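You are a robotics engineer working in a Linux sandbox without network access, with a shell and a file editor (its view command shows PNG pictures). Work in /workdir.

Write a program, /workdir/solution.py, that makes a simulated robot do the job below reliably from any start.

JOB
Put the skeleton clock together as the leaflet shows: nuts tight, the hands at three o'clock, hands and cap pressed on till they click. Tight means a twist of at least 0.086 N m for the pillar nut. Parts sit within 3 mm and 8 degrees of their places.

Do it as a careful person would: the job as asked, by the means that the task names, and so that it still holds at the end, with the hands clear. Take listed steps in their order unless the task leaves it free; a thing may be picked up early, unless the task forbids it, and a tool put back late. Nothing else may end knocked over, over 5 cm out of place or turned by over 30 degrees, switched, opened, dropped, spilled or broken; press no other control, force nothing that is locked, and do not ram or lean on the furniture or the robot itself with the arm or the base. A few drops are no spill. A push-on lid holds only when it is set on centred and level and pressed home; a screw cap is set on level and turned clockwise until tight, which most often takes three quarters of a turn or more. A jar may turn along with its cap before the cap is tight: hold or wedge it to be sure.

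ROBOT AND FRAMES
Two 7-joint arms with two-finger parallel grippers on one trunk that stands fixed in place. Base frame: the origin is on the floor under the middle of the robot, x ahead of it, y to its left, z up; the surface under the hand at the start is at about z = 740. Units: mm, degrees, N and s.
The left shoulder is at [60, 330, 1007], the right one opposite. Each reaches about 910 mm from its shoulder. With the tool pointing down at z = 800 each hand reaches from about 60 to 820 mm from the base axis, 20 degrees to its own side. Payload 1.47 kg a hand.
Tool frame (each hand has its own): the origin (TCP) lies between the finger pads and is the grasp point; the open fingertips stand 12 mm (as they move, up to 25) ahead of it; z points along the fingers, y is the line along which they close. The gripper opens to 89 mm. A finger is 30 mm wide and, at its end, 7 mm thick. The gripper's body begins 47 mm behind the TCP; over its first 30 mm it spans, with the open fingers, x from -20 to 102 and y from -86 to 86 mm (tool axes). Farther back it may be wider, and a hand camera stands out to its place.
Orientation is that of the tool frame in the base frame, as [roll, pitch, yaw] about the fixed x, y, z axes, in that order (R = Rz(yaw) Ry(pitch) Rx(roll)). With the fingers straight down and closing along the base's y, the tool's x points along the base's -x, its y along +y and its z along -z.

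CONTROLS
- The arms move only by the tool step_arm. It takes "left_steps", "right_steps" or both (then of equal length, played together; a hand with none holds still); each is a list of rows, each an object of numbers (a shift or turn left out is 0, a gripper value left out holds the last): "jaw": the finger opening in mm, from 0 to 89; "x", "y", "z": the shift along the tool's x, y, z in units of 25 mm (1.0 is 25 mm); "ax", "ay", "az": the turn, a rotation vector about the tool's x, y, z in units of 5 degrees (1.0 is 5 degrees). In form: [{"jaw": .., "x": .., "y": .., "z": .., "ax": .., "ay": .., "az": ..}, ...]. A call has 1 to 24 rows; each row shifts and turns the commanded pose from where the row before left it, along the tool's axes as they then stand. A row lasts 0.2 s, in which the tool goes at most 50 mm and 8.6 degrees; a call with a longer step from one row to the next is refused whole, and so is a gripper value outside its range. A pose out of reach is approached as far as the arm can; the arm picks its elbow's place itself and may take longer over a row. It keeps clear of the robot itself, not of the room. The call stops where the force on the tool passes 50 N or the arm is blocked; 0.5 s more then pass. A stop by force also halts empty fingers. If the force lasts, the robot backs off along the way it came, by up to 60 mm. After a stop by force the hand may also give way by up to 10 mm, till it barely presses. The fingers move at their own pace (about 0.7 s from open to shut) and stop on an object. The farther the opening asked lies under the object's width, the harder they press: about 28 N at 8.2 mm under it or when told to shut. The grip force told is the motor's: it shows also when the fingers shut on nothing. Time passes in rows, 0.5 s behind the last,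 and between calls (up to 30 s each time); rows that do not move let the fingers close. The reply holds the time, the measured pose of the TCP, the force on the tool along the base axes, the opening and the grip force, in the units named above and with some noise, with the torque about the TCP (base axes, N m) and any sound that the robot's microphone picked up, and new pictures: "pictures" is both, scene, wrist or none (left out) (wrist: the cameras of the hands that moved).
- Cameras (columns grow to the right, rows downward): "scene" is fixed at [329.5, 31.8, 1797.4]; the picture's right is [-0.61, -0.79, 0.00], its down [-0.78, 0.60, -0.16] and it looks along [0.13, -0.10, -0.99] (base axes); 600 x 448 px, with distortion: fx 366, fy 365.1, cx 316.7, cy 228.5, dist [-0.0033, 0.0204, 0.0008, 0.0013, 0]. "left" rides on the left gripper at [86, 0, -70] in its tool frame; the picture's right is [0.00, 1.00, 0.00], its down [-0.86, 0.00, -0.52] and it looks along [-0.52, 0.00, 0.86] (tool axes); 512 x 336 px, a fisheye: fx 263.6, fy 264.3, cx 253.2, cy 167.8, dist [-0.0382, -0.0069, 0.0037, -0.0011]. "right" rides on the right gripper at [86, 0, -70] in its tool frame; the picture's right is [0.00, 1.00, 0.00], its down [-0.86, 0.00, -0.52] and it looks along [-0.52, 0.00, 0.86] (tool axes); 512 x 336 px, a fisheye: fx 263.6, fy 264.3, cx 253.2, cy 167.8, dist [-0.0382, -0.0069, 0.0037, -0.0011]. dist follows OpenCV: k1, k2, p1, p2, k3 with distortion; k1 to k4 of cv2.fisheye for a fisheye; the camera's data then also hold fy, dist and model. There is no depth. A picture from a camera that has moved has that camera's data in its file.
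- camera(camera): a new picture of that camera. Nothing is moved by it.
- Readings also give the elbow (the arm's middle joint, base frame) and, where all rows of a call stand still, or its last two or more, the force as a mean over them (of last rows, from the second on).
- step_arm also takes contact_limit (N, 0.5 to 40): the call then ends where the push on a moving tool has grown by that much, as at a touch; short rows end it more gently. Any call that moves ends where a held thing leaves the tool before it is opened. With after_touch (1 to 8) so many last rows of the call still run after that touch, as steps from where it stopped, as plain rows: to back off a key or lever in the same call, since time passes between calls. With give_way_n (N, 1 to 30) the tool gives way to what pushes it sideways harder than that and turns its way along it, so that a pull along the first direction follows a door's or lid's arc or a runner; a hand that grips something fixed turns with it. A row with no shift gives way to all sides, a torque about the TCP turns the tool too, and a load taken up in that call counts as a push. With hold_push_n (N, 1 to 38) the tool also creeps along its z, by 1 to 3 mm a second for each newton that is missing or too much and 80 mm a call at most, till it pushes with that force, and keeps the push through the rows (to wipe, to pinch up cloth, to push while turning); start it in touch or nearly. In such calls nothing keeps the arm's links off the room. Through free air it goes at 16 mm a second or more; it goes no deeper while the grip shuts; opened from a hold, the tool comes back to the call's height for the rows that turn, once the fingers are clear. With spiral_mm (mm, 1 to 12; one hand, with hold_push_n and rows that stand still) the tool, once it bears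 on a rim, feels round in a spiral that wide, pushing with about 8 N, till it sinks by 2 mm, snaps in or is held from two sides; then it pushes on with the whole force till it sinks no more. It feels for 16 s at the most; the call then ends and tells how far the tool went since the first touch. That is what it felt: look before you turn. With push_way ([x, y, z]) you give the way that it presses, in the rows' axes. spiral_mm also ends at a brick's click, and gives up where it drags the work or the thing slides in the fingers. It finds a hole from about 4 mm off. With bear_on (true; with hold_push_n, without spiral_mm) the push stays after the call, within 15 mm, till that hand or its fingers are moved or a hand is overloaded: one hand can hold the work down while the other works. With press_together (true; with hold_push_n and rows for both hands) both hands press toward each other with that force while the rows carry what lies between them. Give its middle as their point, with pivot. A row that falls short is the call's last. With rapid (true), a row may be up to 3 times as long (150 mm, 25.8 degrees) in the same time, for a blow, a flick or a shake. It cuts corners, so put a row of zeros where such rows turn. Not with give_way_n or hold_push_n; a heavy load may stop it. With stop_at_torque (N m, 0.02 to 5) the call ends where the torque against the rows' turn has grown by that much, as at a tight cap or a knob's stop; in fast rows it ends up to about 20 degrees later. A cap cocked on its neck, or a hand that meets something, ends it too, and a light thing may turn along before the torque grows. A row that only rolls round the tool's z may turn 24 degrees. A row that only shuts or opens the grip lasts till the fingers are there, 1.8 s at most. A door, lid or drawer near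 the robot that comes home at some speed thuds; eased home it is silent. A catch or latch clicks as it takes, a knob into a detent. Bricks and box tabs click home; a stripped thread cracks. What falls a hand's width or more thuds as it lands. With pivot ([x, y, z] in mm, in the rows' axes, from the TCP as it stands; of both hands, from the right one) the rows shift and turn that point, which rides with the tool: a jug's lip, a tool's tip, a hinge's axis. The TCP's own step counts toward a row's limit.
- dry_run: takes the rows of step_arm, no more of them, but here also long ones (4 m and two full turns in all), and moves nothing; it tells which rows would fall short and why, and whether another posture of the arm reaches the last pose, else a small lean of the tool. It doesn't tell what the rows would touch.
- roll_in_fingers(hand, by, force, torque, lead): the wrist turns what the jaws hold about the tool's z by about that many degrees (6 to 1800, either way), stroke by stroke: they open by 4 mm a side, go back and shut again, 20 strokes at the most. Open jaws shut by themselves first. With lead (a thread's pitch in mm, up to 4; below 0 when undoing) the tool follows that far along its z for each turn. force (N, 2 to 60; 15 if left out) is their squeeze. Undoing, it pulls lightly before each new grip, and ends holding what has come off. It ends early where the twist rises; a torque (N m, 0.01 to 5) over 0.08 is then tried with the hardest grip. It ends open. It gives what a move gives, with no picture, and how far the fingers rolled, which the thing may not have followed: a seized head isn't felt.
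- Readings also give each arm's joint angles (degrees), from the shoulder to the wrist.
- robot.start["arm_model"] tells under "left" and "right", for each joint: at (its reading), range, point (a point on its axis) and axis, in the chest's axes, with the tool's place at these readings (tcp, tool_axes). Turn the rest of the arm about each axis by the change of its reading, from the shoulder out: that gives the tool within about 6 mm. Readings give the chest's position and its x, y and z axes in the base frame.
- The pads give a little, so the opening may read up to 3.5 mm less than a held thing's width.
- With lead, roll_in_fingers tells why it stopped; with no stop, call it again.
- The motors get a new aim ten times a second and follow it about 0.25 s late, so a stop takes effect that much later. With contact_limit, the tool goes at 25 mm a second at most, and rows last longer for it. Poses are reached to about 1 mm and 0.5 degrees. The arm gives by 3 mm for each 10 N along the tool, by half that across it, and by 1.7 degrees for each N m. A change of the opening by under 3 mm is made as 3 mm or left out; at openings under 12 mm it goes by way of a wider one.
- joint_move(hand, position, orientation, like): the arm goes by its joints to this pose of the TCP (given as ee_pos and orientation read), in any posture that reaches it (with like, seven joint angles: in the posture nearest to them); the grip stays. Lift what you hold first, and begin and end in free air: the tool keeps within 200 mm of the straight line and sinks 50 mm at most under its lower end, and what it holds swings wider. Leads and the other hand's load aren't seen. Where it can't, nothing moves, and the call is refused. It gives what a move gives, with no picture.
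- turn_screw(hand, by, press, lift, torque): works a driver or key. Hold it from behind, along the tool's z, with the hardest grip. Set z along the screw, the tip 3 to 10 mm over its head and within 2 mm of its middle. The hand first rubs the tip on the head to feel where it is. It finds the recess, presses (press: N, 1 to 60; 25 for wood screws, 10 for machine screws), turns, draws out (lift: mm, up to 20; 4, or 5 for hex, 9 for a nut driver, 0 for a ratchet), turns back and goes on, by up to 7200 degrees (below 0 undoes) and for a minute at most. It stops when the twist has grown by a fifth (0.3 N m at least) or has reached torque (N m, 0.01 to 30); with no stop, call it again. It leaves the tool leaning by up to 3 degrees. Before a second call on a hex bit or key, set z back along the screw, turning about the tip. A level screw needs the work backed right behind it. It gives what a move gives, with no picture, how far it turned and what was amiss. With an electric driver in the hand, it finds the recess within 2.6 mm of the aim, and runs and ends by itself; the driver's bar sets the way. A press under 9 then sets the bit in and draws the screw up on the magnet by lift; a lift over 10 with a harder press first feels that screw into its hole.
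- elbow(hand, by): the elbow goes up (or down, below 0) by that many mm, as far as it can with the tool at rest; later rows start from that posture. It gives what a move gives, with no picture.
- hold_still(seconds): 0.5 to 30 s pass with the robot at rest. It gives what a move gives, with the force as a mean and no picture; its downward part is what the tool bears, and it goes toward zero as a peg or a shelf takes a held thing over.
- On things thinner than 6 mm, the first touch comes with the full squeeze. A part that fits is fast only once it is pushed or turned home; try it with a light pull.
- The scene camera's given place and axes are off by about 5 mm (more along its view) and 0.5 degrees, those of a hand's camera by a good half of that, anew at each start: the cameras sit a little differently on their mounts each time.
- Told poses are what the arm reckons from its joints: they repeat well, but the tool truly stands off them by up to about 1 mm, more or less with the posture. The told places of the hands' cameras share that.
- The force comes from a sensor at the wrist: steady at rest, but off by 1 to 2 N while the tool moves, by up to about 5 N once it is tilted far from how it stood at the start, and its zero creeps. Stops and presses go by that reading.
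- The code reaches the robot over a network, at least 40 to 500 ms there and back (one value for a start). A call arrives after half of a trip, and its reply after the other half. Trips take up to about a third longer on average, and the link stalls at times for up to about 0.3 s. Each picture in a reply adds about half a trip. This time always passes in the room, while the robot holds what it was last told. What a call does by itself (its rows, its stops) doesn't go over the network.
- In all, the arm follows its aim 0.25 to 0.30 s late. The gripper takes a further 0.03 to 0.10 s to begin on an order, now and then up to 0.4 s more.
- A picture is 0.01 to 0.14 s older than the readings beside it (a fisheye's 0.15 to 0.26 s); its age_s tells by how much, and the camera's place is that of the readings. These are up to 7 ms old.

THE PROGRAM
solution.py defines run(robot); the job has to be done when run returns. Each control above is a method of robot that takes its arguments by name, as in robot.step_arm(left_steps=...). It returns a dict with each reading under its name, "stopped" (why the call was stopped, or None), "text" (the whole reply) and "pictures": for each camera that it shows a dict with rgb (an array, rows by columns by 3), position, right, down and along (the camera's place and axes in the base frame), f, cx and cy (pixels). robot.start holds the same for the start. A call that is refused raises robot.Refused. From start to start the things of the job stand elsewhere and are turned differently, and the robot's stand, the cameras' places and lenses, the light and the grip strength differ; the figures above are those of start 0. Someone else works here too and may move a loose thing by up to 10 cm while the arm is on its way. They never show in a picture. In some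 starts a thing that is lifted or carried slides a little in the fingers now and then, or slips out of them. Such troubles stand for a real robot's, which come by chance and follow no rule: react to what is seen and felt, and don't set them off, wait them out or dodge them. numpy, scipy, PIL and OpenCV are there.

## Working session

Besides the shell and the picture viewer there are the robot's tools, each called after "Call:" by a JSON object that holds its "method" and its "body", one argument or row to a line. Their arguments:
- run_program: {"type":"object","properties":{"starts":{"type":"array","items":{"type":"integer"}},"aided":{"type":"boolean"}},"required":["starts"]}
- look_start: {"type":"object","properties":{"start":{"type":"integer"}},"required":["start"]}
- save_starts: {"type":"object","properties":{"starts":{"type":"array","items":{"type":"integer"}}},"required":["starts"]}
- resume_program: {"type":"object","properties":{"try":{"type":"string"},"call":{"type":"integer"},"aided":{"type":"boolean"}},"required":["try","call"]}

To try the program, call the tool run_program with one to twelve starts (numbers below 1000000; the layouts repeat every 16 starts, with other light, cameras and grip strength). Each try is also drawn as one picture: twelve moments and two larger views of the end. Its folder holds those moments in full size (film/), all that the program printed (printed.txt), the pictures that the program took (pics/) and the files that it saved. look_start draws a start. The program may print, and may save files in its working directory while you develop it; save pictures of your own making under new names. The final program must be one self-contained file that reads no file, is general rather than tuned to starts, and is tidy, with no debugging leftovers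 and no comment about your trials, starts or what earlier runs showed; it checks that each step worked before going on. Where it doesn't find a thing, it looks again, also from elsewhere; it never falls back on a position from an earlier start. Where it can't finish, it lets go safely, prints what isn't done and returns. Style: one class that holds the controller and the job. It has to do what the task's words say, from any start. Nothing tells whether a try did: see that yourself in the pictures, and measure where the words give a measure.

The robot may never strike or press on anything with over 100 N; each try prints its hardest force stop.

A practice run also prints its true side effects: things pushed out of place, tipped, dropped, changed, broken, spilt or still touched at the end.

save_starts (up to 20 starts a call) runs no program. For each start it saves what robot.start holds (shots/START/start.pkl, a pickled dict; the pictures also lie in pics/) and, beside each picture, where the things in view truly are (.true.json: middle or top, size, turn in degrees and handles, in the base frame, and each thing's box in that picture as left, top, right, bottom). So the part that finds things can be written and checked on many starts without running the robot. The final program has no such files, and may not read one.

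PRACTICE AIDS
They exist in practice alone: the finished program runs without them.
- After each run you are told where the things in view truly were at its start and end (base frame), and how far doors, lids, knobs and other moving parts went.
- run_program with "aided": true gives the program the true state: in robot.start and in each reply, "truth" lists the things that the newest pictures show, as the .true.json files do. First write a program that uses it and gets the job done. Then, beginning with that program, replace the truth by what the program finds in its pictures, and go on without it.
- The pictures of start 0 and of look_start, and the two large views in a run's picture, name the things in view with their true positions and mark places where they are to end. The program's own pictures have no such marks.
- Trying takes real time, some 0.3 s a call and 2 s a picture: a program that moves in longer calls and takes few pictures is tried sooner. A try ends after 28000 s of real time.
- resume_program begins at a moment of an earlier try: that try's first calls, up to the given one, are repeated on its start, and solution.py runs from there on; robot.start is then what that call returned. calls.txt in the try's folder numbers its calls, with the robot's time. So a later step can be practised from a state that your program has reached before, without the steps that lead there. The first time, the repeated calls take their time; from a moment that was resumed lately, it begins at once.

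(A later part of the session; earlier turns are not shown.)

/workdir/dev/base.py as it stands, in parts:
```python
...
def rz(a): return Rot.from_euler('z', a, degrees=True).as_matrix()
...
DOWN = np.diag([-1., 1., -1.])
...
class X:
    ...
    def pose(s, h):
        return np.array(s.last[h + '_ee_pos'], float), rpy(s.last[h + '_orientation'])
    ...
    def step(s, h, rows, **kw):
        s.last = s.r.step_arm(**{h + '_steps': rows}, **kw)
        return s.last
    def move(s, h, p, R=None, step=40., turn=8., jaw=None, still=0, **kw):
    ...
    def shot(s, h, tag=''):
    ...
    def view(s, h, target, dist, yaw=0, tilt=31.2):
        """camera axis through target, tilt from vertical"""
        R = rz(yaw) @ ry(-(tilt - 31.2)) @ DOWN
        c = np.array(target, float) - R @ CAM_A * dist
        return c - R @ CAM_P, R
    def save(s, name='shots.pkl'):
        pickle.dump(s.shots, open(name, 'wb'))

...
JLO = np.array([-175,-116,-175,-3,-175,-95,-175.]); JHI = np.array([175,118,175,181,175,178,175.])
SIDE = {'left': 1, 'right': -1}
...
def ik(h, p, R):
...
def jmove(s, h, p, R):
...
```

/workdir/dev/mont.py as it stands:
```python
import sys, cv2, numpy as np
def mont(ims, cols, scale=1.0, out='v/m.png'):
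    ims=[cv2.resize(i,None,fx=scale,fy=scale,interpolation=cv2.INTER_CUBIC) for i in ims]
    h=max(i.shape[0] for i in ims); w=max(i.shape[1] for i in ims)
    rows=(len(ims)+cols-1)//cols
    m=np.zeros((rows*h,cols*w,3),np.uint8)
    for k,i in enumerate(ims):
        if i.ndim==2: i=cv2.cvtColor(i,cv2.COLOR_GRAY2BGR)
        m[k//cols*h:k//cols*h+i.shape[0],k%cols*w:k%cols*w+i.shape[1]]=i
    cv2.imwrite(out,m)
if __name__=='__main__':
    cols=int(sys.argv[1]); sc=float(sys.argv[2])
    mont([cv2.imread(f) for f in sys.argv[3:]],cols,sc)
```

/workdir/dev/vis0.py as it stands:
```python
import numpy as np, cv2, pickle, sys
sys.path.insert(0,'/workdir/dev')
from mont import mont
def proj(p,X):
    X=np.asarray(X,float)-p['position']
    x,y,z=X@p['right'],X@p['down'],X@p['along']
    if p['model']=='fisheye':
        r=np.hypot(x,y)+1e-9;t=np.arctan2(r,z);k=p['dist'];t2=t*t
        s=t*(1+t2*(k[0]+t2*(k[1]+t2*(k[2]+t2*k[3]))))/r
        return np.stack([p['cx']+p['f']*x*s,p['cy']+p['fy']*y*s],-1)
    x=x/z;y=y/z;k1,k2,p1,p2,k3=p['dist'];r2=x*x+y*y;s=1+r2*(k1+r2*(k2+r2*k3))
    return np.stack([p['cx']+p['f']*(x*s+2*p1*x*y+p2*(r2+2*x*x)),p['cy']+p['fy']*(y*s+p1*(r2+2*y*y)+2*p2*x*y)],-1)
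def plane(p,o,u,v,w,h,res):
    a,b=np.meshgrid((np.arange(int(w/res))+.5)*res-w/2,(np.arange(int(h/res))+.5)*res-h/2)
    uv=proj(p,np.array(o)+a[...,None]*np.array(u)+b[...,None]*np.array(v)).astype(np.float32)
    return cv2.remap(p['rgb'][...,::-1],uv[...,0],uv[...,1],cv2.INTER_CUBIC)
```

View /workdir/v/m.png

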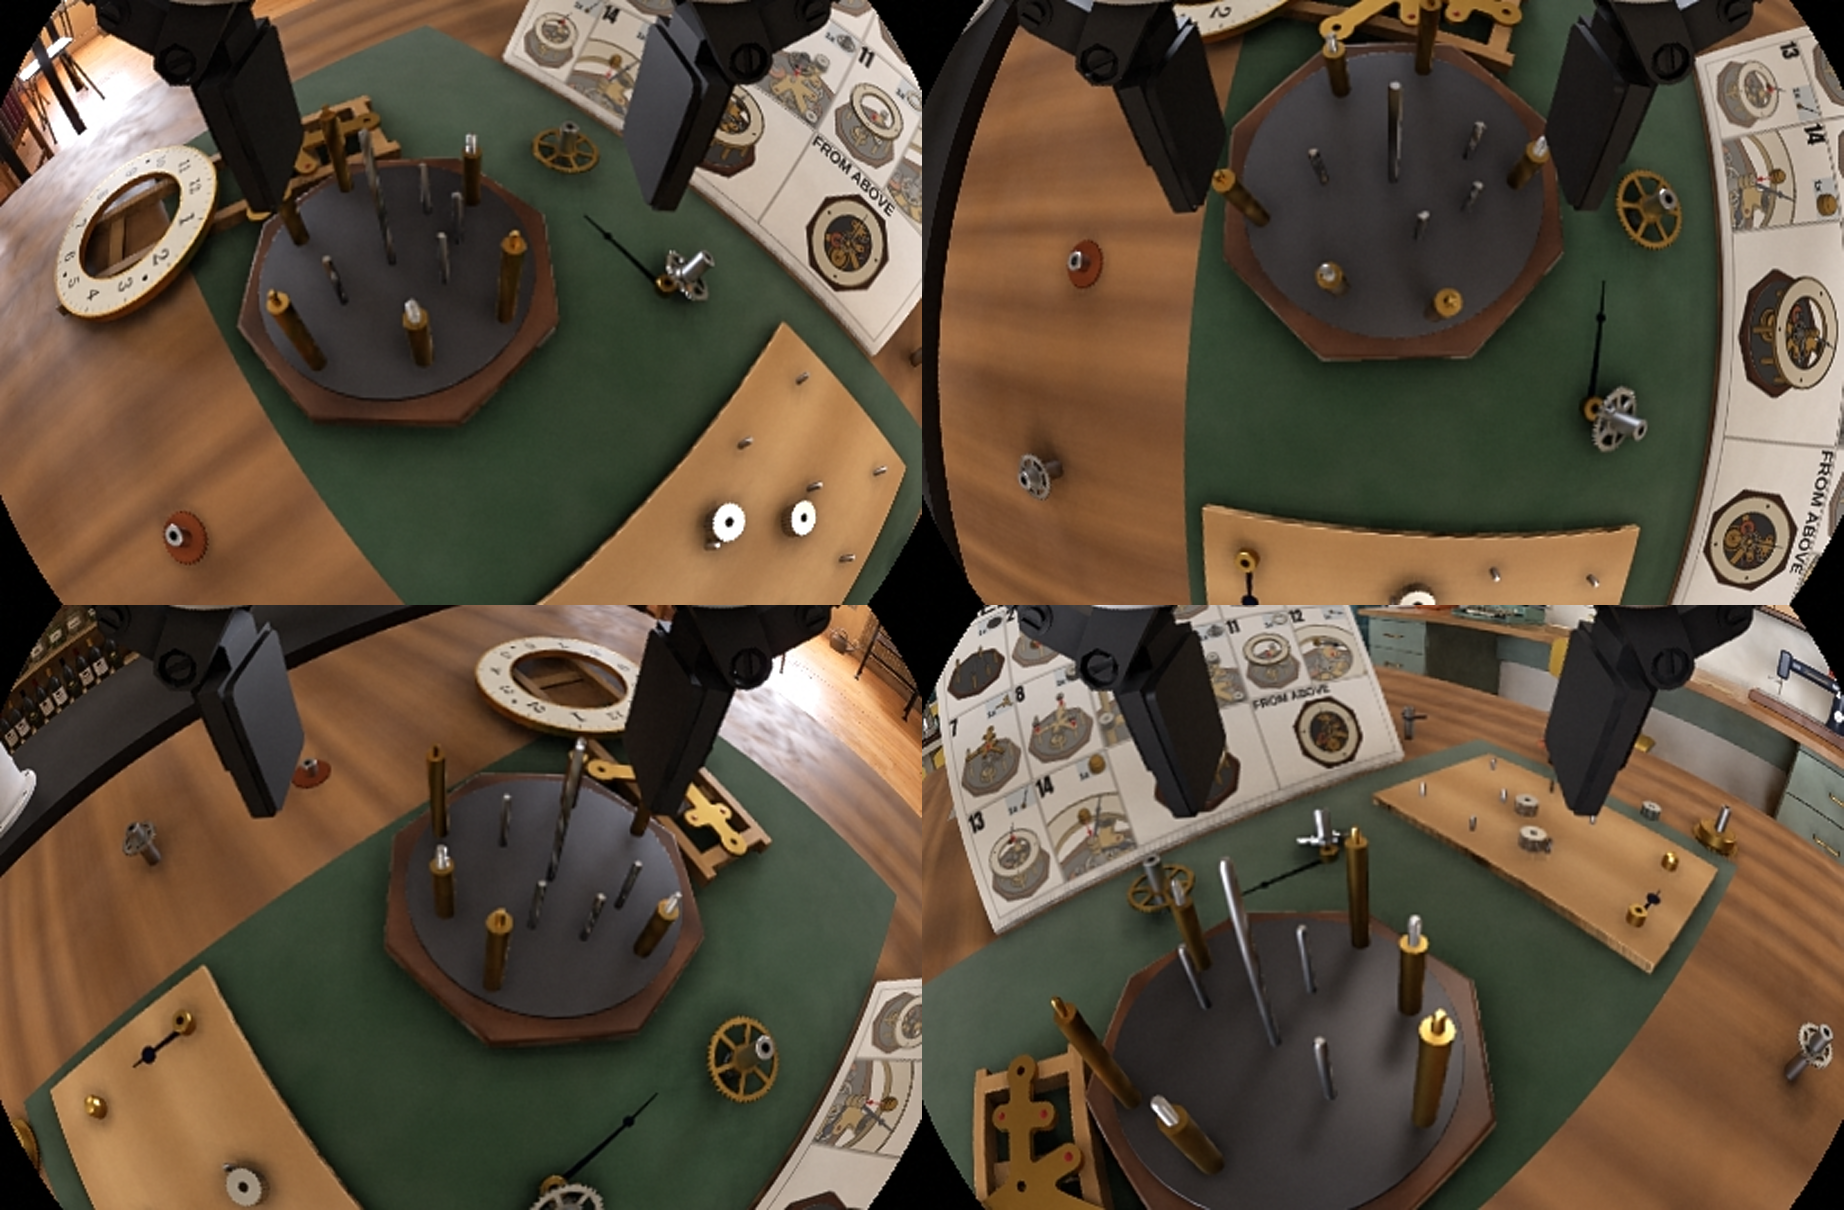

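```bash
cd /workdir; cat >> dev/base.py <<'EOF'
PARK = {'left': ([230, 520, 1050], rz(200) @ DOWN), 'right': ([230, -520, 1050], rz(160) @ DOWN)}
def orbit(x, h, c, tag, yaws, tilts, floor=795):
    az = math.degrees(math.atan2(c[1] - 330 * SIDE[h], c[0] - 60))
    first = True
    for k, dy in enumerate(yaws):
        for tilt in (tilts if k % 2 == 0 else tilts[::-1]):
            for d in range(100, 300, 5):
                p, R = x.view(h, c, d, az + dy, tilt)
                low = min((p + R @ v)[2] for v in ([15, 0, 14], [-15, 0, 14], [110, 0, -50], [110, 0, -90]))
                if low > floor: break
            q, e = ik(h, p, R)
            if e > 1 or (q < JLO).any() or (q > JHI).any(): continue
            if first:
                x.jmove(h, p + [0, 0, 130], R); first = False
            else:
                x.move(h, x.pose(h)[0] + [0, 0, 25])
            x.move(h, p, R, still=2)
            x.shot(h, tag)
    x.move(h, x.pose(h)[0] + [0, 0, 130])
EOF
cat > dev/e3.py <<'EOF'
def run(robot):
    x = X(robot)
    for h in SIDE: x.jmove(h, *PARK[h])
    T = {}
    for t in x.r.camera(camera='scene')['truth']: T.setdefault(t['name'], t)
    two = abs(T['clock back']['centre'][1] - 101) < 3
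    names = {'right': ['copper wheel', 'great wheel', 'blued anchor', 'hour wheel', 'clock back'], 'left': ['escape wheel', 'clock back', 'front plate', 'enamel dial']} if two else \
        {'right': ['spring barrel', 'small wheel', 'centre cap', 'pillar nut', 'hour hand', 'clock back']}
    if not two:
        T['pillar nut'] = dict(centre=[678, -231, 753])
    for h in names:
        for n in names[h]:
            c = np.array(T[n]['centre'], float)
            if n == 'clock back':
                orbit(x, h, c, n, (20, 90, 160, 230, 300, 345), (15, 50), 875)
            elif n in ('front plate', 'enamel dial'):
                orbit(x, h, c, n, (20, 110, 200, 290), (0, 30, 60), 830)
            else:
                near = np.linalg.norm(c[:2] - T['clock back']['centre'][:2]) < 260
                orbit(x, h, c, n, (20, 90, 320) if near else (20, 130, 250), (10, 42, 70), 792)
        if h == 'right':
            x.jmove(h, [400, -350, 900], rz(180) @ DOWN)
            for j in (89, 70, 50, 40, 30, 20, 12, 6, 0):
                x.step(h, [{'jaw': j}] + [{}] * 4); print(x.last[h + '_grip_width']); x.shot(h, 'jaw')
            x.move(h, [400, -350, 780], still=2)
            r = x.move(h, [400, -350, 745], step=3, contact_limit=2); print(r['text'][:600])
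            x.move(h, [400, -350, 780], jaw=30, still=4)
            r = x.move(h, [400, -350, 745], step=3, contact_limit=2); print(r['text'][:600])
            x.move(h, [400, -350, 780], jaw=60, still=4)
            r = x.move(h, [400, -350, 745], step=3, contact_limit=2); print(r['text'][:600])
            x.move(h, [400, -350, 780], jaw=89, still=4)
            r = x.move(h, [400, -350, 745], step=3, contact_limit=2); print(r['text'][:600])
            x.move(h, [400, -350, 900])
        x.jmove(h, *PARK[h])
    x.save()
EOF
cat dev/base.py dev/e3.py > solution.py
```

```text
(no output)
```

Call:
{"method": "run_program", "body": {
  "starts": [2,3],
  "aided": true
}}

```text
start 2: the program ran to its end; ended at 367 s after 288 calls; force stops 0; side effects: none; picture: runs/005_start2/film.png
truly, at the start (base frame, mm): clock back middle [595.0, 101.0, 797.0], turned -92.0 degrees; spring barrel middle [871.0, -196.0, 760.0], turned -75.0 degrees; great wheel middle [588.0, -294.0, 759.0], turned 141.0 degrees; copper wheel middle [672.0, -225.0, 759.0], turned -174.0 degrees; escape wheel middle [411.0, 91.0, 759.0], turned -1.0 degrees; blued anchor middle [365.0, -93.0, 759.0], turned -105.0 degrees; front plate middle [662.0, 306.0, 760.0], turned -89.0 degrees; small wheel middle [592.0, -30.0, 755.0], turned 84.0 degrees; hour wheel middle [353.0, 1.0, 752.0], turned -121.0 degrees; enamel dial middle [501.0, 303.0, 756.0], turned -89.0 degrees; pillar nut middle [560.0, -114.0, 753.0], turned -169.0 degrees; pillar nut middle [599.0, -128.0, 753.0], turned -97.0 degrees; pillar nut middle [469.0, -254.0, 746.0], turned -19.0 degrees; hour hand middle [499.0, -35.0, 752.0], turned -131.0 degrees; minute hand middle [718.0, 92.0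, 744.0], turned -2.0 degrees; centre cap middle [580.0, -226.0, 747.0], turned -47.0 degrees
truly, at the end (base frame, mm): clock back middle [595.0, 101.0, 797.0], turned -92.0 degrees; spring barrel middle [871.0, -196.0, 760.0], turned -75.0 degrees; great wheel middle [588.0, -294.0, 759.0], turned 141.0 degrees; copper wheel middle [672.0, -225.0, 759.0], turned -174.0 degrees; escape wheel middle [411.0, 91.0, 759.0], turned -1.0 degrees; blued anchor middle [365.0, -93.0, 759.0], turned -105.0 degrees; front plate middle [662.0, 306.0, 760.0], turned -89.0 degrees; small wheel middle [592.0, -30.0, 755.0], turned 84.0 degrees; hour wheel middle [353.0, 1.0, 752.0], turned -121.0 degrees; enamel dial middle [501.0, 303.0, 756.0], turned -89.0 degrees; pillar nut middle [560.0, -114.0, 753.0], turned -169.0 degrees; pillar nut middle [599.0, -128.0, 753.0], turned -97.0 degrees; pillar nut middle [469.0, -254.0, 746.0], turned -19.0 degrees; hour hand middle [499.0, -35.0, 752.0], turned -131.0 degrees; minute hand middle [718.0, 92.0, 744.0], turned -2.0 degrees; centre cap middle [580.0, -226.0, 747.0], turned -47.0 degrees
]
left move [503.3 295.2 844.4] err [-0.5  -0.92 -0.16] [-0.29 -0.08 -0.1 ] t 340.7 J [-42.5, 7.9, 46.8, 132.7, -6.6, 41.6, -64.6] F [0.4, 0.1, -0.2]
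left move [502.8 294.3 869.2] err [-0.3  0.2 -0.2] [0. 0. 0.] t 341.6 J [-43.3, 3.8, 47.6, 131.4, -2.0, 45.5, -67.9] F [0.3, 0.1, 0.6]
left move [490.5 338.6 851.6] err [-0.05 -0.12  0.02] [0.19 0.06 0.  ] t 343.4 J [-54.5, 4.8, 41.5, 137.0, 40.9, 45.4, -117.4] F [0.4, -0.2, 0.1]
left move [490.4 338.5 876.6] err [0.1 0.  0. ] [0.1  0.03 0.1 ] t 344.3 J [-54.8, 0.6, 41.0, 135.9, 41.4, 50.2, -116.1] F [0.5, 0.1, 0.0]
left move [465.4 292.5 851.6] err [0.02 0.15 0.12] [-0.25 -0.07  0.05] t 347.7 J [-60.8, -30.7, 85.7, 156.2, 71.3, 8.9, -22.1] F [0.2, 0.2, 0.3]
left move [465.4 292.6 876.7] err [ 0.3 -0.3  0.6] [0. 0. 0.] t 348.6 J [-54.7, -38.1, 76.8, 156.6, 66.0, 17.7, -17.5] F [0.4, 0.1, 0.1]
left move [508.8 305.3 844.4] err [ 0.22 -0.2  -0.76] [ 0.22 -0.04  0.01] t 350.4 J [-99.4, -32.6, 99.3, 129.6, 41.9, 51.6, -10.4] F [0.4, 0.1, 0.1]
left move [509.  305.1 868.6] err [-0.6  0.3  0. ] [-0.07 -0.12 -0.  ] t 351.3 J [-95.1, -31.4, 93.6, 128.8, 39.0, 54.6, -8.8] F [0.6, 0.2, -0.1]
left move [587.5 328.6 850.9] err [ 0.52  0.19 -0.04] [-0.17  0.26 -0.15] t 353.1 J [-151.1, -55.3, 126.4, 72.1, 39.9, 102.0, -7.8] F [0.2, 0.0, 0.1]
left move [588.  328.8 875.9] err [-0.7 -0.7 -0.4] [ 0.03 -0.1   0.  ] t 354.0 J [-151.0, -53.7, 125.3, 70.6, 39.2, 104.7, -7.2] F [0.2, -0.4, -0.2]
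left move [475.4 389.5 850.9] err [0.71 0.42 0.16] [-0.19 -0.06  0.  ] t 357.4 J [-120.9, -33.8, 93.2, 132.5, 66.1, 74.8, 40.6] F [0.5, -0.3, 0.2]
left move [476.1 389.9 876.1] err [-0.4  0.   0.3] [ 0.12 -0.06 -0.05] t 358.3 J [-116.5, -32.6, 87.5, 131.7, 63.1, 76.7, 43.2] F [0.4, 0.1, 0.0]
left move [498.7 310.8 844.4] err [ 0.5  -0.68 -0.06] [ 0.06 -0.19  0.3 ] t 360.1 J [-96.6, -53.5, 90.3, 128.2, 58.9, 67.6, 68.4] F [0.3, -0.2, -0.2]
left move [499.2 310.1 869.3] err [-0.1  0.1 -0.5] [-0.03  0.1   0.  ] t 361.0 J [-95.3, -53.3, 86.4, 126.9, 56.5, 71.0, 69.2] F [-0.1, -0.2, -0.4]
left move [511.5 267.4 851.6] err [0.05 0.62 0.52] [ 0.31  0.36 -0.04] t 362.8 J [-94.4, -71.0, 93.7, 110.8, 41.2, 78.3, 89.5] F [0.2, 0.1, 0.2]
left move [511.6 268.  982.1] err [0.  0.2 0. ] [-0.17 -0.14 -0.05] t 364.3 J [-94.3, -63.2, 82.0, 102.0, 30.7, 90.4, 87.3] F [0.5, -0.3, 0.2]
left jmove [ 230  520 1050] err [-0.2  0.  -0.2] [-0.03 -0.22 -0.1 ] t 367.3 J [-48.9, -45.0, 0.4, 140.4, 0.5, 84.4, -28.8] want [-48. -45.   0. 140.  -0.  85. -28.] 0.0 None

start 3: the program ran to its end; ended at 229 s after 182 calls; force stops 0; side effects: none; picture: runs/005_start3/film.png
truly, at the start (base frame, mm): clock back middle [618.0, 48.0, 797.0], turned -92.0 degrees; spring barrel middle [419.0, 19.0, 760.0], turned 114.0 degrees; great wheel middle [412.0, -207.0, 759.0], turned 133.0 degrees; copper wheel middle [800.0, -322.0, 759.0], turned 33.0 degrees; escape wheel middle [661.0, -130.0, 767.0], turned -122.0 degrees; blued anchor middle [642.0, -343.0, 759.0], turned 13.0 degrees; front plate middle [752.0, 281.0, 760.0], turned -91.0 degrees; small wheel middle [591.0, -219.0, 755.0], turned 77.0 degrees; hour wheel middle [770.0, -106.0, 760.0], turned 76.0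 degrees; enamel dial middle [590.0, 284.0, 756.0], turned -91.0 degrees; pillar nut middle [713.0, -116.0, 753.0], turned 45.0 degrees; pillar nut middle [588.0, -147.0, 753.0], turned -103.0 degrees; pillar nut middle [678.0, -231.0, 753.0], turned 39.0 degrees; hour hand middle [553.0, -92.0, 752.0], turned -117.0 degrees; minute hand middle [789.0, -5.0, 744.0], turned -110.0 degrees; centre cap middle [493.0, -211.0, 747.0], turned 121.0 degrees
truly, at the end (base frame, mm): clock back middle [618.0, 48.0, 797.0], turned -92.0 degrees; spring barrel middle [419.0, 19.0, 760.0], turned 114.0 degrees; great wheel middle [412.0, -207.0, 759.0], turned 133.0 degrees; copper wheel middle [800.0, -322.0, 759.0], turned 33.0 degrees; escape wheel middle [661.0, -130.0, 767.0], turned -122.0 degrees; blued anchor middle [642.0, -343.0, 759.0], turned 13.0 degrees; front plate middle [752.0, 281.0, 760.0], turned -91.0 degrees; small wheel middle [591.0, -219.0, 755.0], turned 77.0 degrees; hour wheel middle [770.0, -106.0, 760.0], turned 76.0 degrees; enamel dial middle [590.0, 284.0, 756.0], turned -91.0 degrees; pillar nut middle [713.0, -116.0, 753.0], turned 45.0 degrees; pillar nut middle [588.0, -147.0, 753.0], turned -103.0 degrees; pillar nut middle [678.0, -231.0, 753.0], turned 39.0 degrees; hour hand middle [553.0, -92.0, 752.0], turned -117.0 degrees; minute hand middle [789.0, -5.0, 744.0], turned -110.0 degrees; centre cap middle [493.0, -211.0, 747.0], turned 121.0 degrees
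rce: 0.0
right_joint angles: [-3.4, 1.9, 0.0, 155.5, 0.0, 22.6, -3.4]
right_elbow: [122.0, -334.1, 1298.2]
right jo
right move [ 400. -350.  780.] err [-0.4  0.3  0.1] [0. 0. 0.] t 219.4 J [-3.3, -1.4, 0.0, 155.6, 0.0, 25.9, -3.4] F [0.1, -0.3, 0.4]
STOP stopped in row 9 (right hand): the force on the tool changed by as much as was asked; the commanded pose now lies on the row's line, as far along as the tool got
right move [ 400. -350.  745.] err [ 0.1  0.2 15.8] [0. 0. 0.] t 221.7 J [-3.3, 2.7, 0.0, 155.6, 0.0, 21.7, -3.4] F [0.1, -0.2, 1.0]
clock: 221.7
left_ee_pos: [230.2, 520.1, 1049.9]
left_orientation: [-179.9, 0.0, 19.8]
left_wrist_force: [-0.4, -0.1, 0.2]
left_moment: [0.02, -0.06, 0.01]
left_grip_width: 88.8
left_gripper_force: 0.0
left_joint angles: [-48.3, -44.9, 0.1, 140.3, 0.0, 84.5, -28.3]
left_elbow: [-53.0, 202.8, 1252.0]
right_ee_pos: [400.1, -349.8, 760.8]
right_orientation: [-180.0, 0.0, 0.1]
right_wrist_force: [0.1, -0.2, 1.0]
right_moment: [0.01, -0.01, 0.0]
right_grip_width: 59.9
right_gripper_force: 0.0
right_joint angles: [-3.3, 2.7, 0.0, 155.6, 0.0, 21.7, -3.4]
right_elbow: [126.1, -334.0, 1296.9]
right joi
right move [ 400. -350.  780.] err [-0.3  0.5  0.4] [0. 0. 0.] t 223.2 J [-3.3, -1.5, 0.0, 155.6, 0.0, 25.9, -3.4] F [-0.3, 0.4, 0.5]
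STOP stopped in row 12 (right hand): the force on the tool changed by as much as was asked; the commanded pose now lies on the row's line, as far along as the tool got
right move [ 400. -350.  745.] err [0.4 0.4 7.2] [0. 0. 0.] t 226.1 J [-3.3, 4.6, 0.0, 155.5, 0.0, 19.9, -3.4] F [0.0, 0.2, 0.4]
clock: 226.1
left_ee_pos: [230.2, 520.0, 1049.9]
left_orientation: [-179.9, 0.0, 19.8]
left_wrist_force: [-0.8, 0.2, 0.2]
left_moment: [-0.02, -0.11, 0.01]
left_grip_width: 88.8
left_gripper_force: 0.1
left_joint angles: [-48.3, -44.9, 0.1, 140.3, 0.0, 84.5, -28.3]
left_elbow: [-53.0, 202.8, 1252.0]
right_ee_pos: [400.4, -349.6, 752.2]
right_orientation: [-180.0, 0.0, 0.1]
right_wrist_force: [0.0, 0.2, 0.4]
right_moment: [-0.03, -0.02, -0.01]
right_grip_width: 88.8
right_gripper_force: 0.1
right_joint angles: [-3.3, 4.6, 0.0, 155.5, 0.0, 19.9, -3.4]
right_elbow: [135.9, -334.0, 1295.0]
right j
right move [ 400. -350.  900.] err [-0.7 -0.3  0.2] [ 0.  -0.1 -0. ] t 227.7 J [-3.3, -20.3, -0.1, 148.9, -0.1, 51.3, -3.4] F [-0.1, -0.3, 0.3]
right jmove [ 230 -520 1050] err [0.  0.4 0.1] [ 0.06 -0.13  0.2 ] t 229.3 J [-48.7, -44.9, 0.3, 140.3, 0.3, 84.6, -28.8] want [-48. -45.   0. 140.  -0.  85. -28.] 0.0 None
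```

```bash
cd /workdir; grep -A1 -E "STOP|REFUSED" runs/005_start3/printed.txt runs/005_start2/printed.txt -h| cut -c1-170; grep -E "^[0-9.]+$" runs/005_start3/printed.txt | tr '\n' ' '
cat >> dev/vis0.py <<'EOF'
def crop(p,c,half,n=220,up=(0,0,1)):
    """virtual pinhole view centred on c, half-size in mm"""
    c=np.array(c,float);d=c-p['position'];d/=np.linalg.norm(d)
    u=np.cross(d,up);u/=np.linalg.norm(u);v=np.cross(d,u)
    return plane(p,c,u,v,2*half+1e-6,2*half+1e-6,2*half/n)
def truth(p,name):
    return [t for t in p['truth'] if t['name']==name]
EOF
python3 - <<'EOF'
import sys; sys.path.insert(0,'dev')
from vis0 import *
S=pickle.load(open('runs/005_start2/shots.pkl','rb'))+pickle.load(open('runs/005_start3/shots.pkl','rb'))
import collections
print(collections.Counter((p['tag'],p['hand']) for p in S))
ims=[]
for n,half in (('spring barrel',33),('great wheel',30),('copper wheel',28),('escape wheel',25),('blued anchor',25)):
    P=[p for p in S if p['tag']==n]
    for p in (P+P)[:6]: ims.append(crop(p,truth(p,n)[0]['centre'],half,280))
mont(ims,6)
EOF
```

```text
STOP stopped in row 7 (right hand): the force on the tool changed by as much as was asked; the commanded pose now lies on the row's line, as far along as the tool got
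right move [ 400. -350.  745.] err [-0.5 -0.3 19.2] [ 0.   0.  -0.1] t 214.2 J [-3.4, 1.9, 0.0, 155.7, 0.0, 22.4, -3.4] F [0.1, 0.0, 0.4]
--
STOP stopped in row 7 (right hand): the force on the tool changed by as much as was asked; the commanded pose now lies on the row's line, as far along as the tool got
right move [ 400. -350.  745.] err [ 0.4 -0.2 19.5] [-0.   0.   0.1] t 217.8 J [-3.4, 1.9, 0.0, 155.5, 0.0, 22.6, -3.4] F [-0.4, -0.2, 1.4]
--
STOP stopped in row 9 (right hand): the force on the tool changed by as much as was asked; the commanded pose now lies on the row's line, as far along as the tool got
right move [ 400. -350.  745.] err [ 0.1  0.2 15.8] [0. 0. 0.] t 221.7 J [-3.3, 2.7, 0.0, 155.6, 0.0, 21.7, -3.4] F [0.1, -0.2, 1.0]
--
STOP stopped in row 12 (right hand): the force on the tool changed by as much as was asked; the commanded pose now lies on the row's line, as far along as the tool got
right move [ 400. -350.  745.] err [0.4 0.4 7.2] [0. 0. 0.] t 226.1 J [-3.3, 4.6, 0.0, 155.5, 0.0, 19.9, -3.4] F [0.0, 0.2, 0.4]
--
STOP stopped in row 7 (right hand): the force on the tool changed by as much as was asked; the commanded pose now lies on the row's line, as far along as the tool got
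right move [ 400. -350.  745.] err [-0.4  0.2 19.3] [ 0.1 -0.1 -0. ] t 193.0 J [-3.4, 1.9, 0.0, 155.7, -0.1, 22.4, -3.1] F [-0.1, -0.6, 1.0]
--
STOP stopped in row 7 (right hand): the force on the tool changed by as much as was asked; the commanded pose now lies on the row's line, as far along as the tool got
right move [ 400. -350.  745.] err [ 0.1  0.3 19.9] [0. 0. 0.] t 196.6 J [-3.4, 1.8, 0.0, 155.6, -0.1, 22.6, -3.2] F [-0.3, -0.6, 0.6]
--
STOP stopped in row 9 (right hand): the force on the tool changed by as much as was asked; the commanded pose now lies on the row's line, as far along as the tool got
right move [ 400. -350.  745.] err [ 0.3  0.3 15.8] [0. 0. 0.] t 200.4 J [-3.3, 2.7, 0.0, 155.6, -0.1, 21.8, -3.2] F [-0.4, -0.2, 0.8]
--
STOP stopped in row 12 (right hand): the force on the tool changed by as much as was asked; the commanded pose now lies on the row's line, as far along as the tool got
right move [ 400. -350.  745.] err [-0.2  0.7  7.2] [0. 0. 0.] t 204.9 J [-3.3, 4.6, 0.0, 155.6, 0.0, 19.9, -3.2] F [0.0, -0.6, 0.1]
88.8 69.9 50.0 40.0 30.0 20.0 11.9 5.9 0.0 Counter({('jaw', 'right'): 18, ('clock back', 'right'): 14, ('enamel dial', 'left'): 12, ('clock back', 'left'): 11, ('front plate', 'left'): 10, ('great wheel', 'right'): 9, ('blued anchor', 'right'): 9, ('hour wheel', 'right'): 9, ('escape wheel', 'left'): 9, ('spring barrel', 'right'): 9, ('centre cap', 'right'): 9, ('hour hand', 'right'): 9, ('small wheel', 'right'): 8, ('copper wheel', 'right'): 6, ('pillar nut', 'right'): 6})
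```

View /workdir/v/m.png

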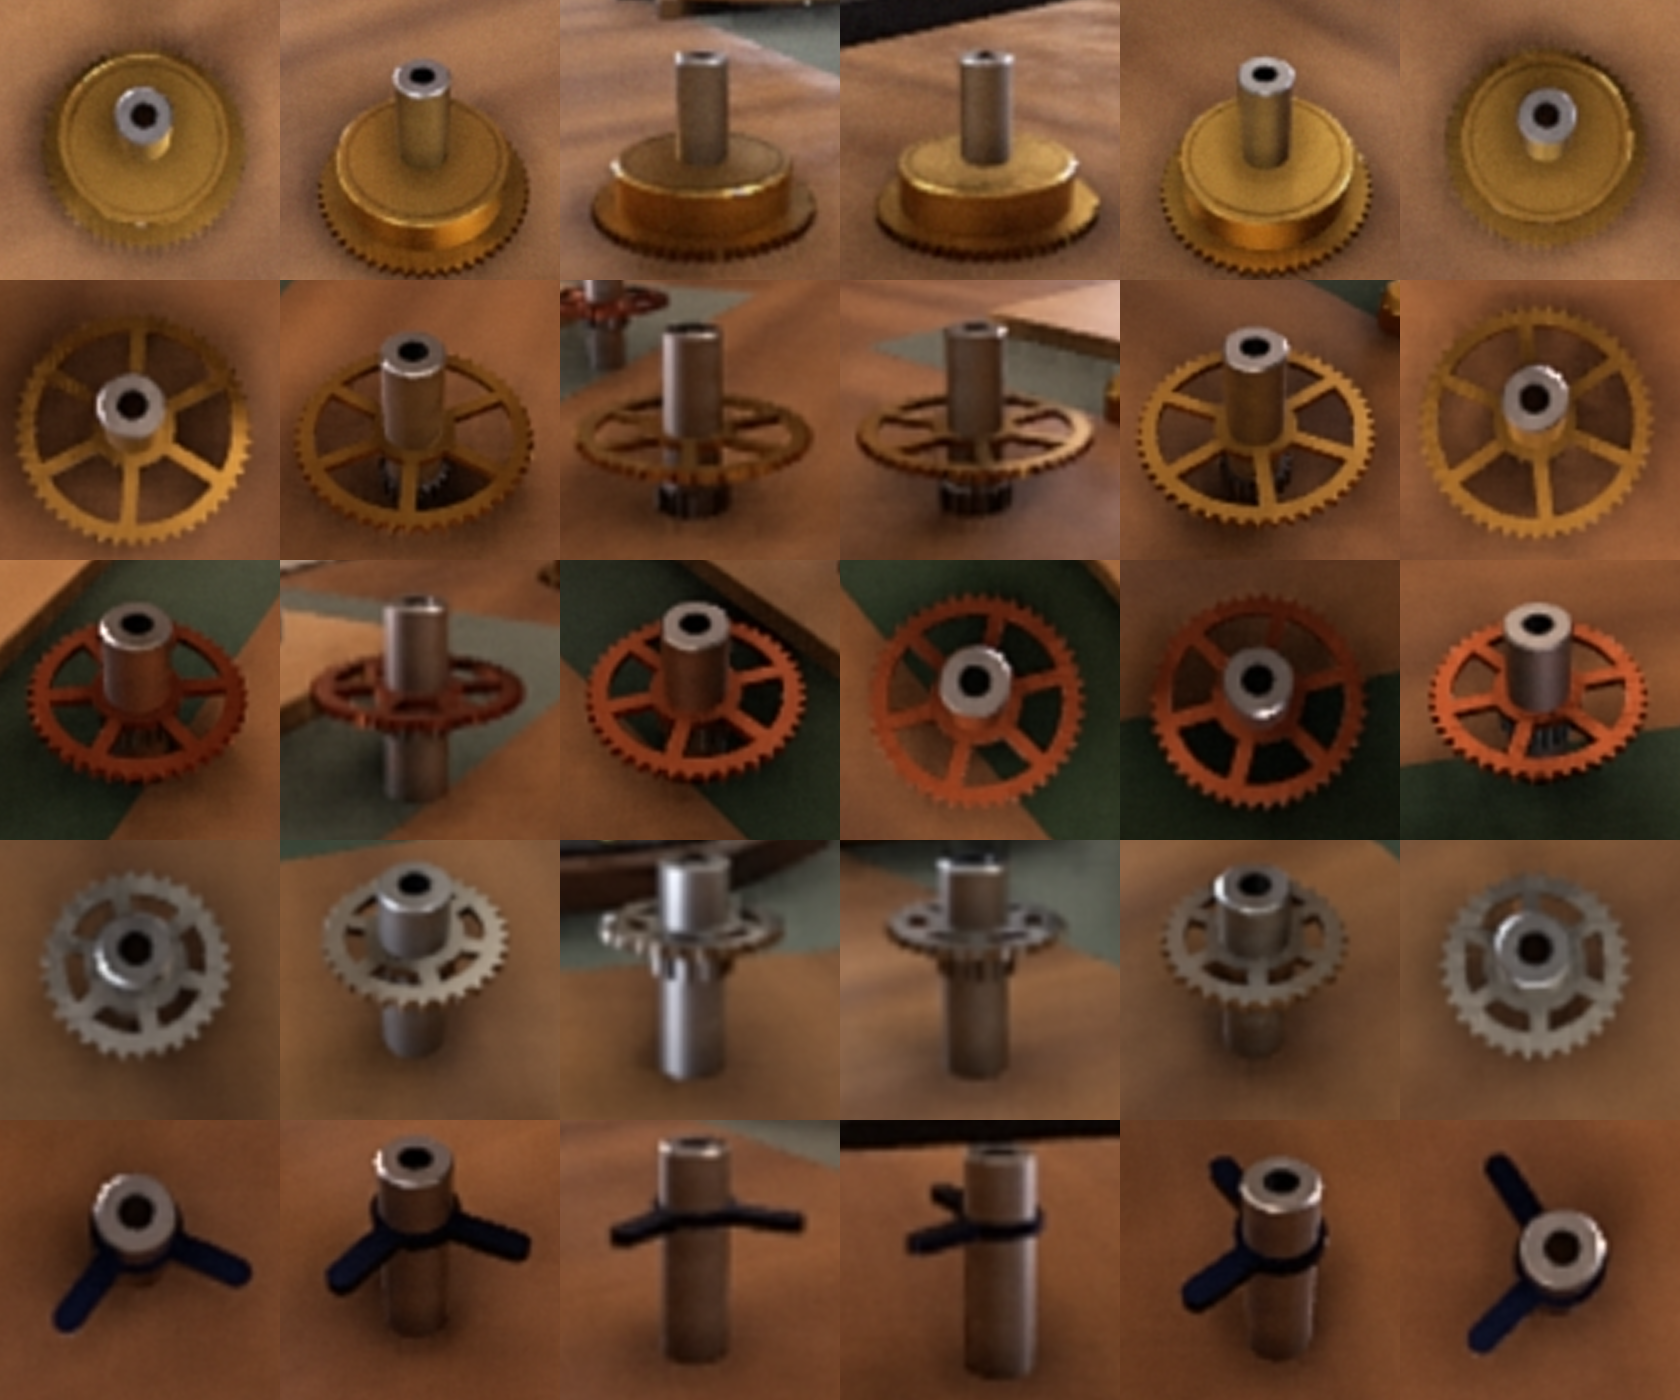

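```bash
cd /workdir; python3 - <<'EOF'
import sys; sys.path.insert(0,'dev')
from vis0 import *
S=pickle.load(open('runs/005_start2/shots.pkl','rb'))+pickle.load(open('runs/005_start3/shots.pkl','rb'))
ims=[]
for n,half in (('hour wheel',25),('small wheel',22),('pillar nut',16),('centre cap',14),('hour hand',32)):
    P=[p for p in S if p['tag']==n]
    for p in (P+P)[:6]: ims.append(crop(p,truth(p,n)[0]['centre'] if n!='pillar nut' else [678,-231,753],half,250))
mont(ims,6)
P=[p for p in S if p['tag']=='front plate'];Q=[p for p in S if p['tag']=='enamel dial']
mont([p['rgb'][::-1,::-1,::-1] for p in (P[1],P[2],Q[0],Q[2])],2,1.7,'v/m2.png')
EOF
```

```text
(no output)
```

View /workdir/v/m.png

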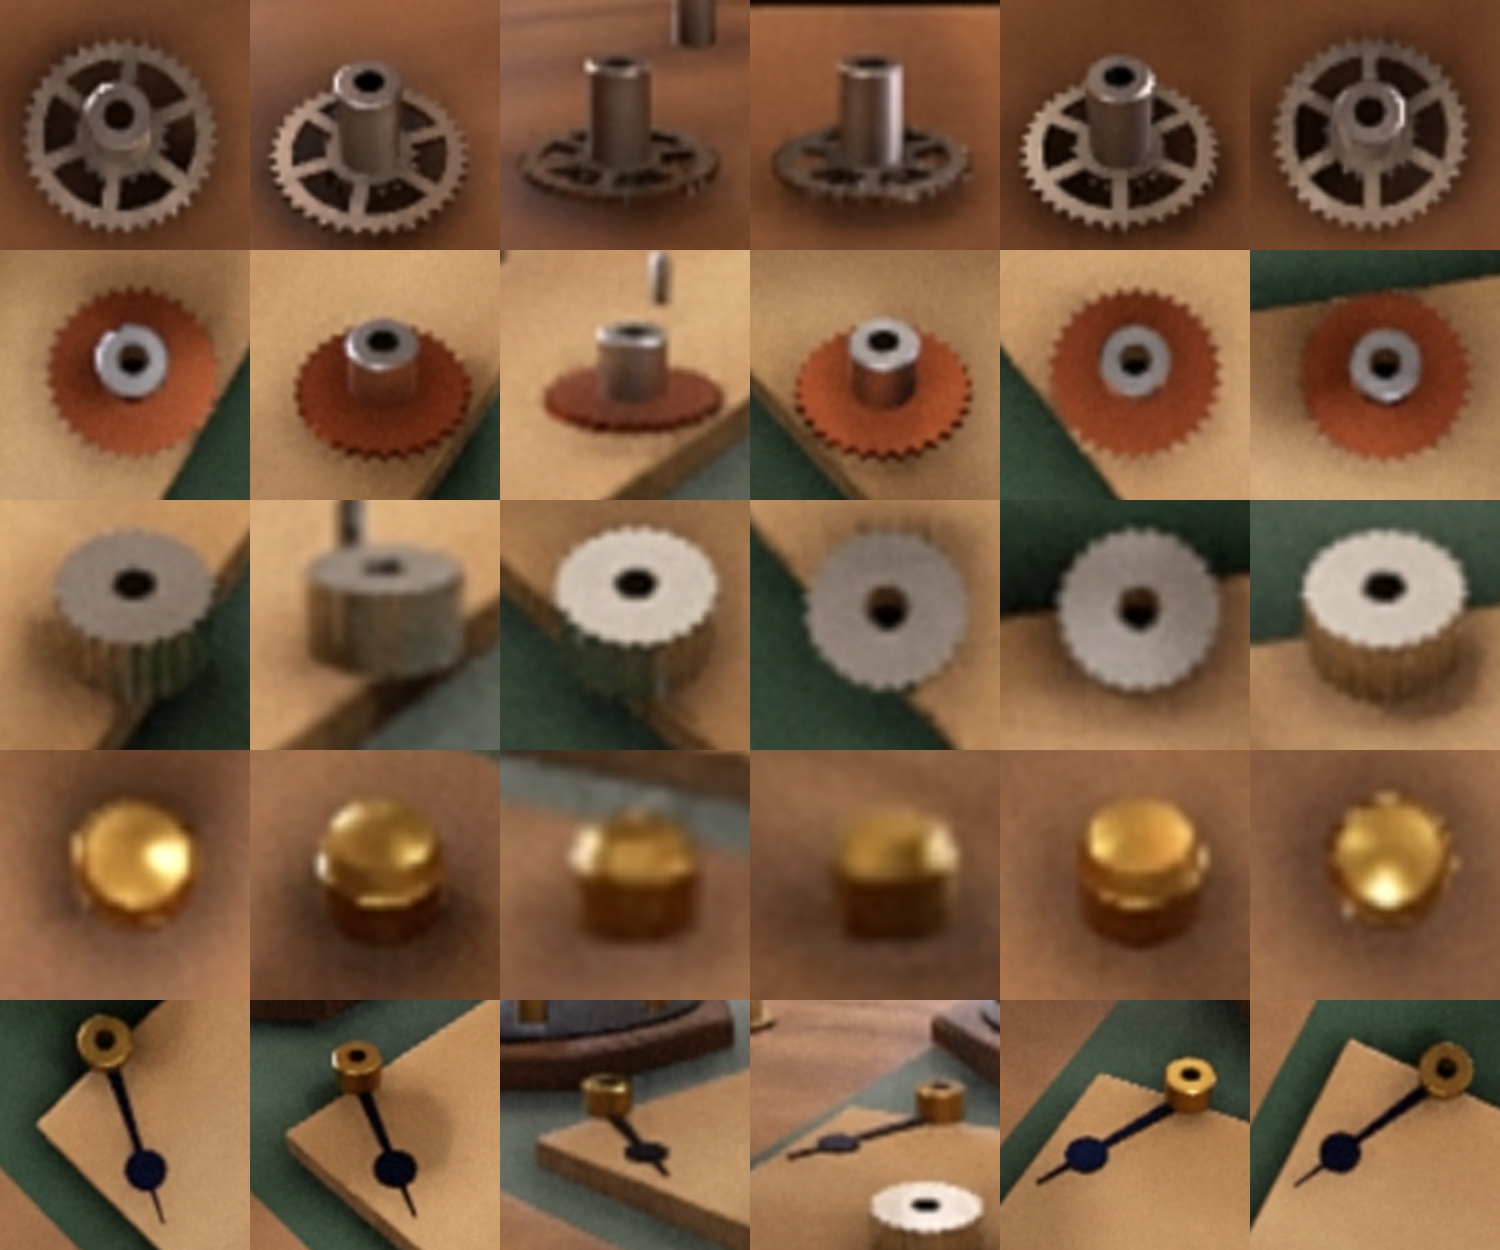

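View /workdir/v/m2.png

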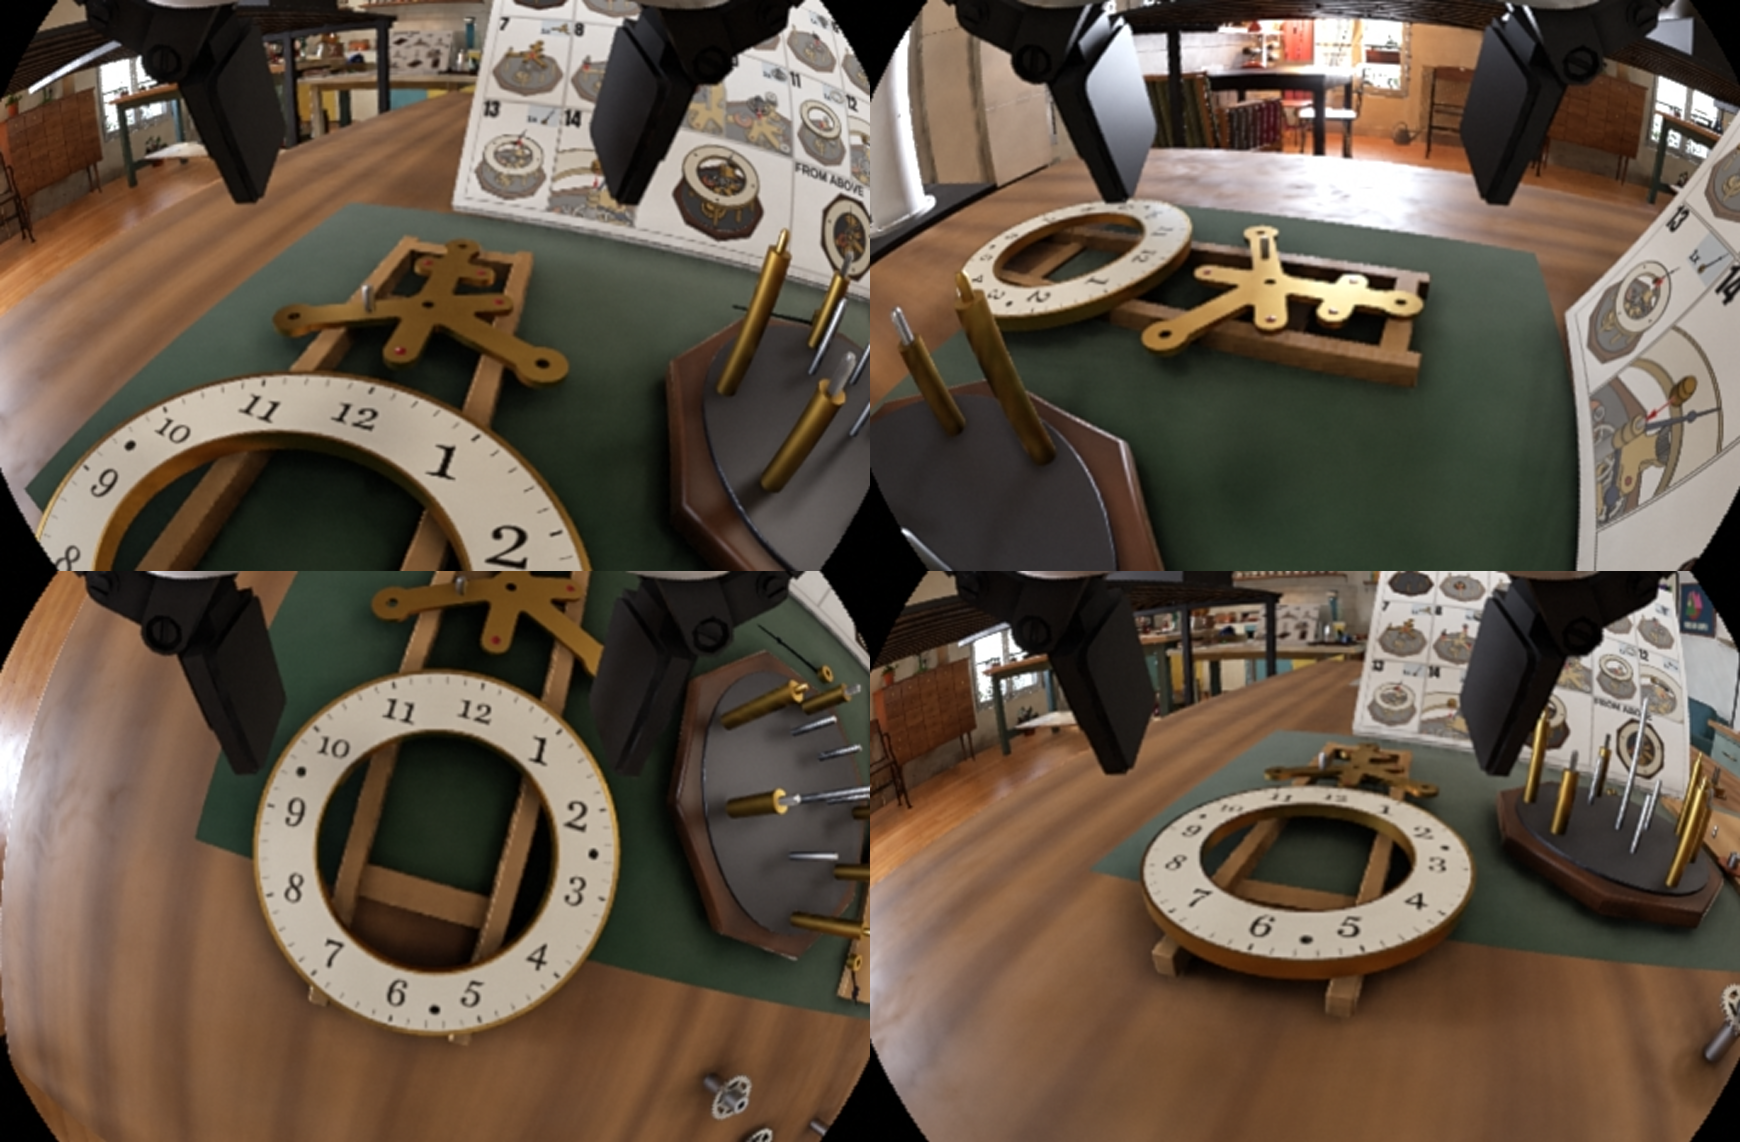

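```bash
cd /workdir
python3 - <<'EOF'
import sys; sys.path.insert(0,'dev')
from vis0 import *
S=pickle.load(open('runs/005_start2/shots.pkl','rb'))
def grid(im,half,res,step=10):
    im=im.copy();n=im.shape[0]
    for k in range(-int(half//step)*step,int(half)+1,step):
        a=int(round((k+half)/res));c=(255,255,0) if k==0 else (120,120,60)
        ov=im.copy();cv2.line(ov,(a,0),(a,n),c,1);cv2.line(ov,(0,a),(n,a),c,1);im=cv2.addWeighted(im,.6,ov,.4,0)
        if k%20==0:
            cv2.putText(im,str(k),(a-8,12),0,.4,(255,255,255));cv2.putText(im,str(-k),(0,a+4),0,.4,(255,255,255))
    return im
def rect(P,c,yaw,half,res):
    a=np.radians(yaw);u=[np.cos(a),np.sin(a),0];v=[np.sin(a),-np.cos(a),0]
    return [plane(p,c,u,v,2*half,2*half,res) for p in P]
P=[p for p in S if p['tag']=='clock back' and p['hand']=='left']
a=np.median(rect(P,[595,101,756],-92,100,.25),0).astype(np.uint8)
a=np.mean(rect(P,[595,101,756],-92,100,.25),0); a=np.clip(a*1.6,0,255).astype(np.uint8)
P=[p for p in S if p['tag']=='front plate']
b=np.median(rect(P,[662,306,757],-89,80,.2),0).astype(np.uint8)
mont([grid(a,100,.25),grid(b,80,.2)],2)
EOF
```

```text
(no output)
```

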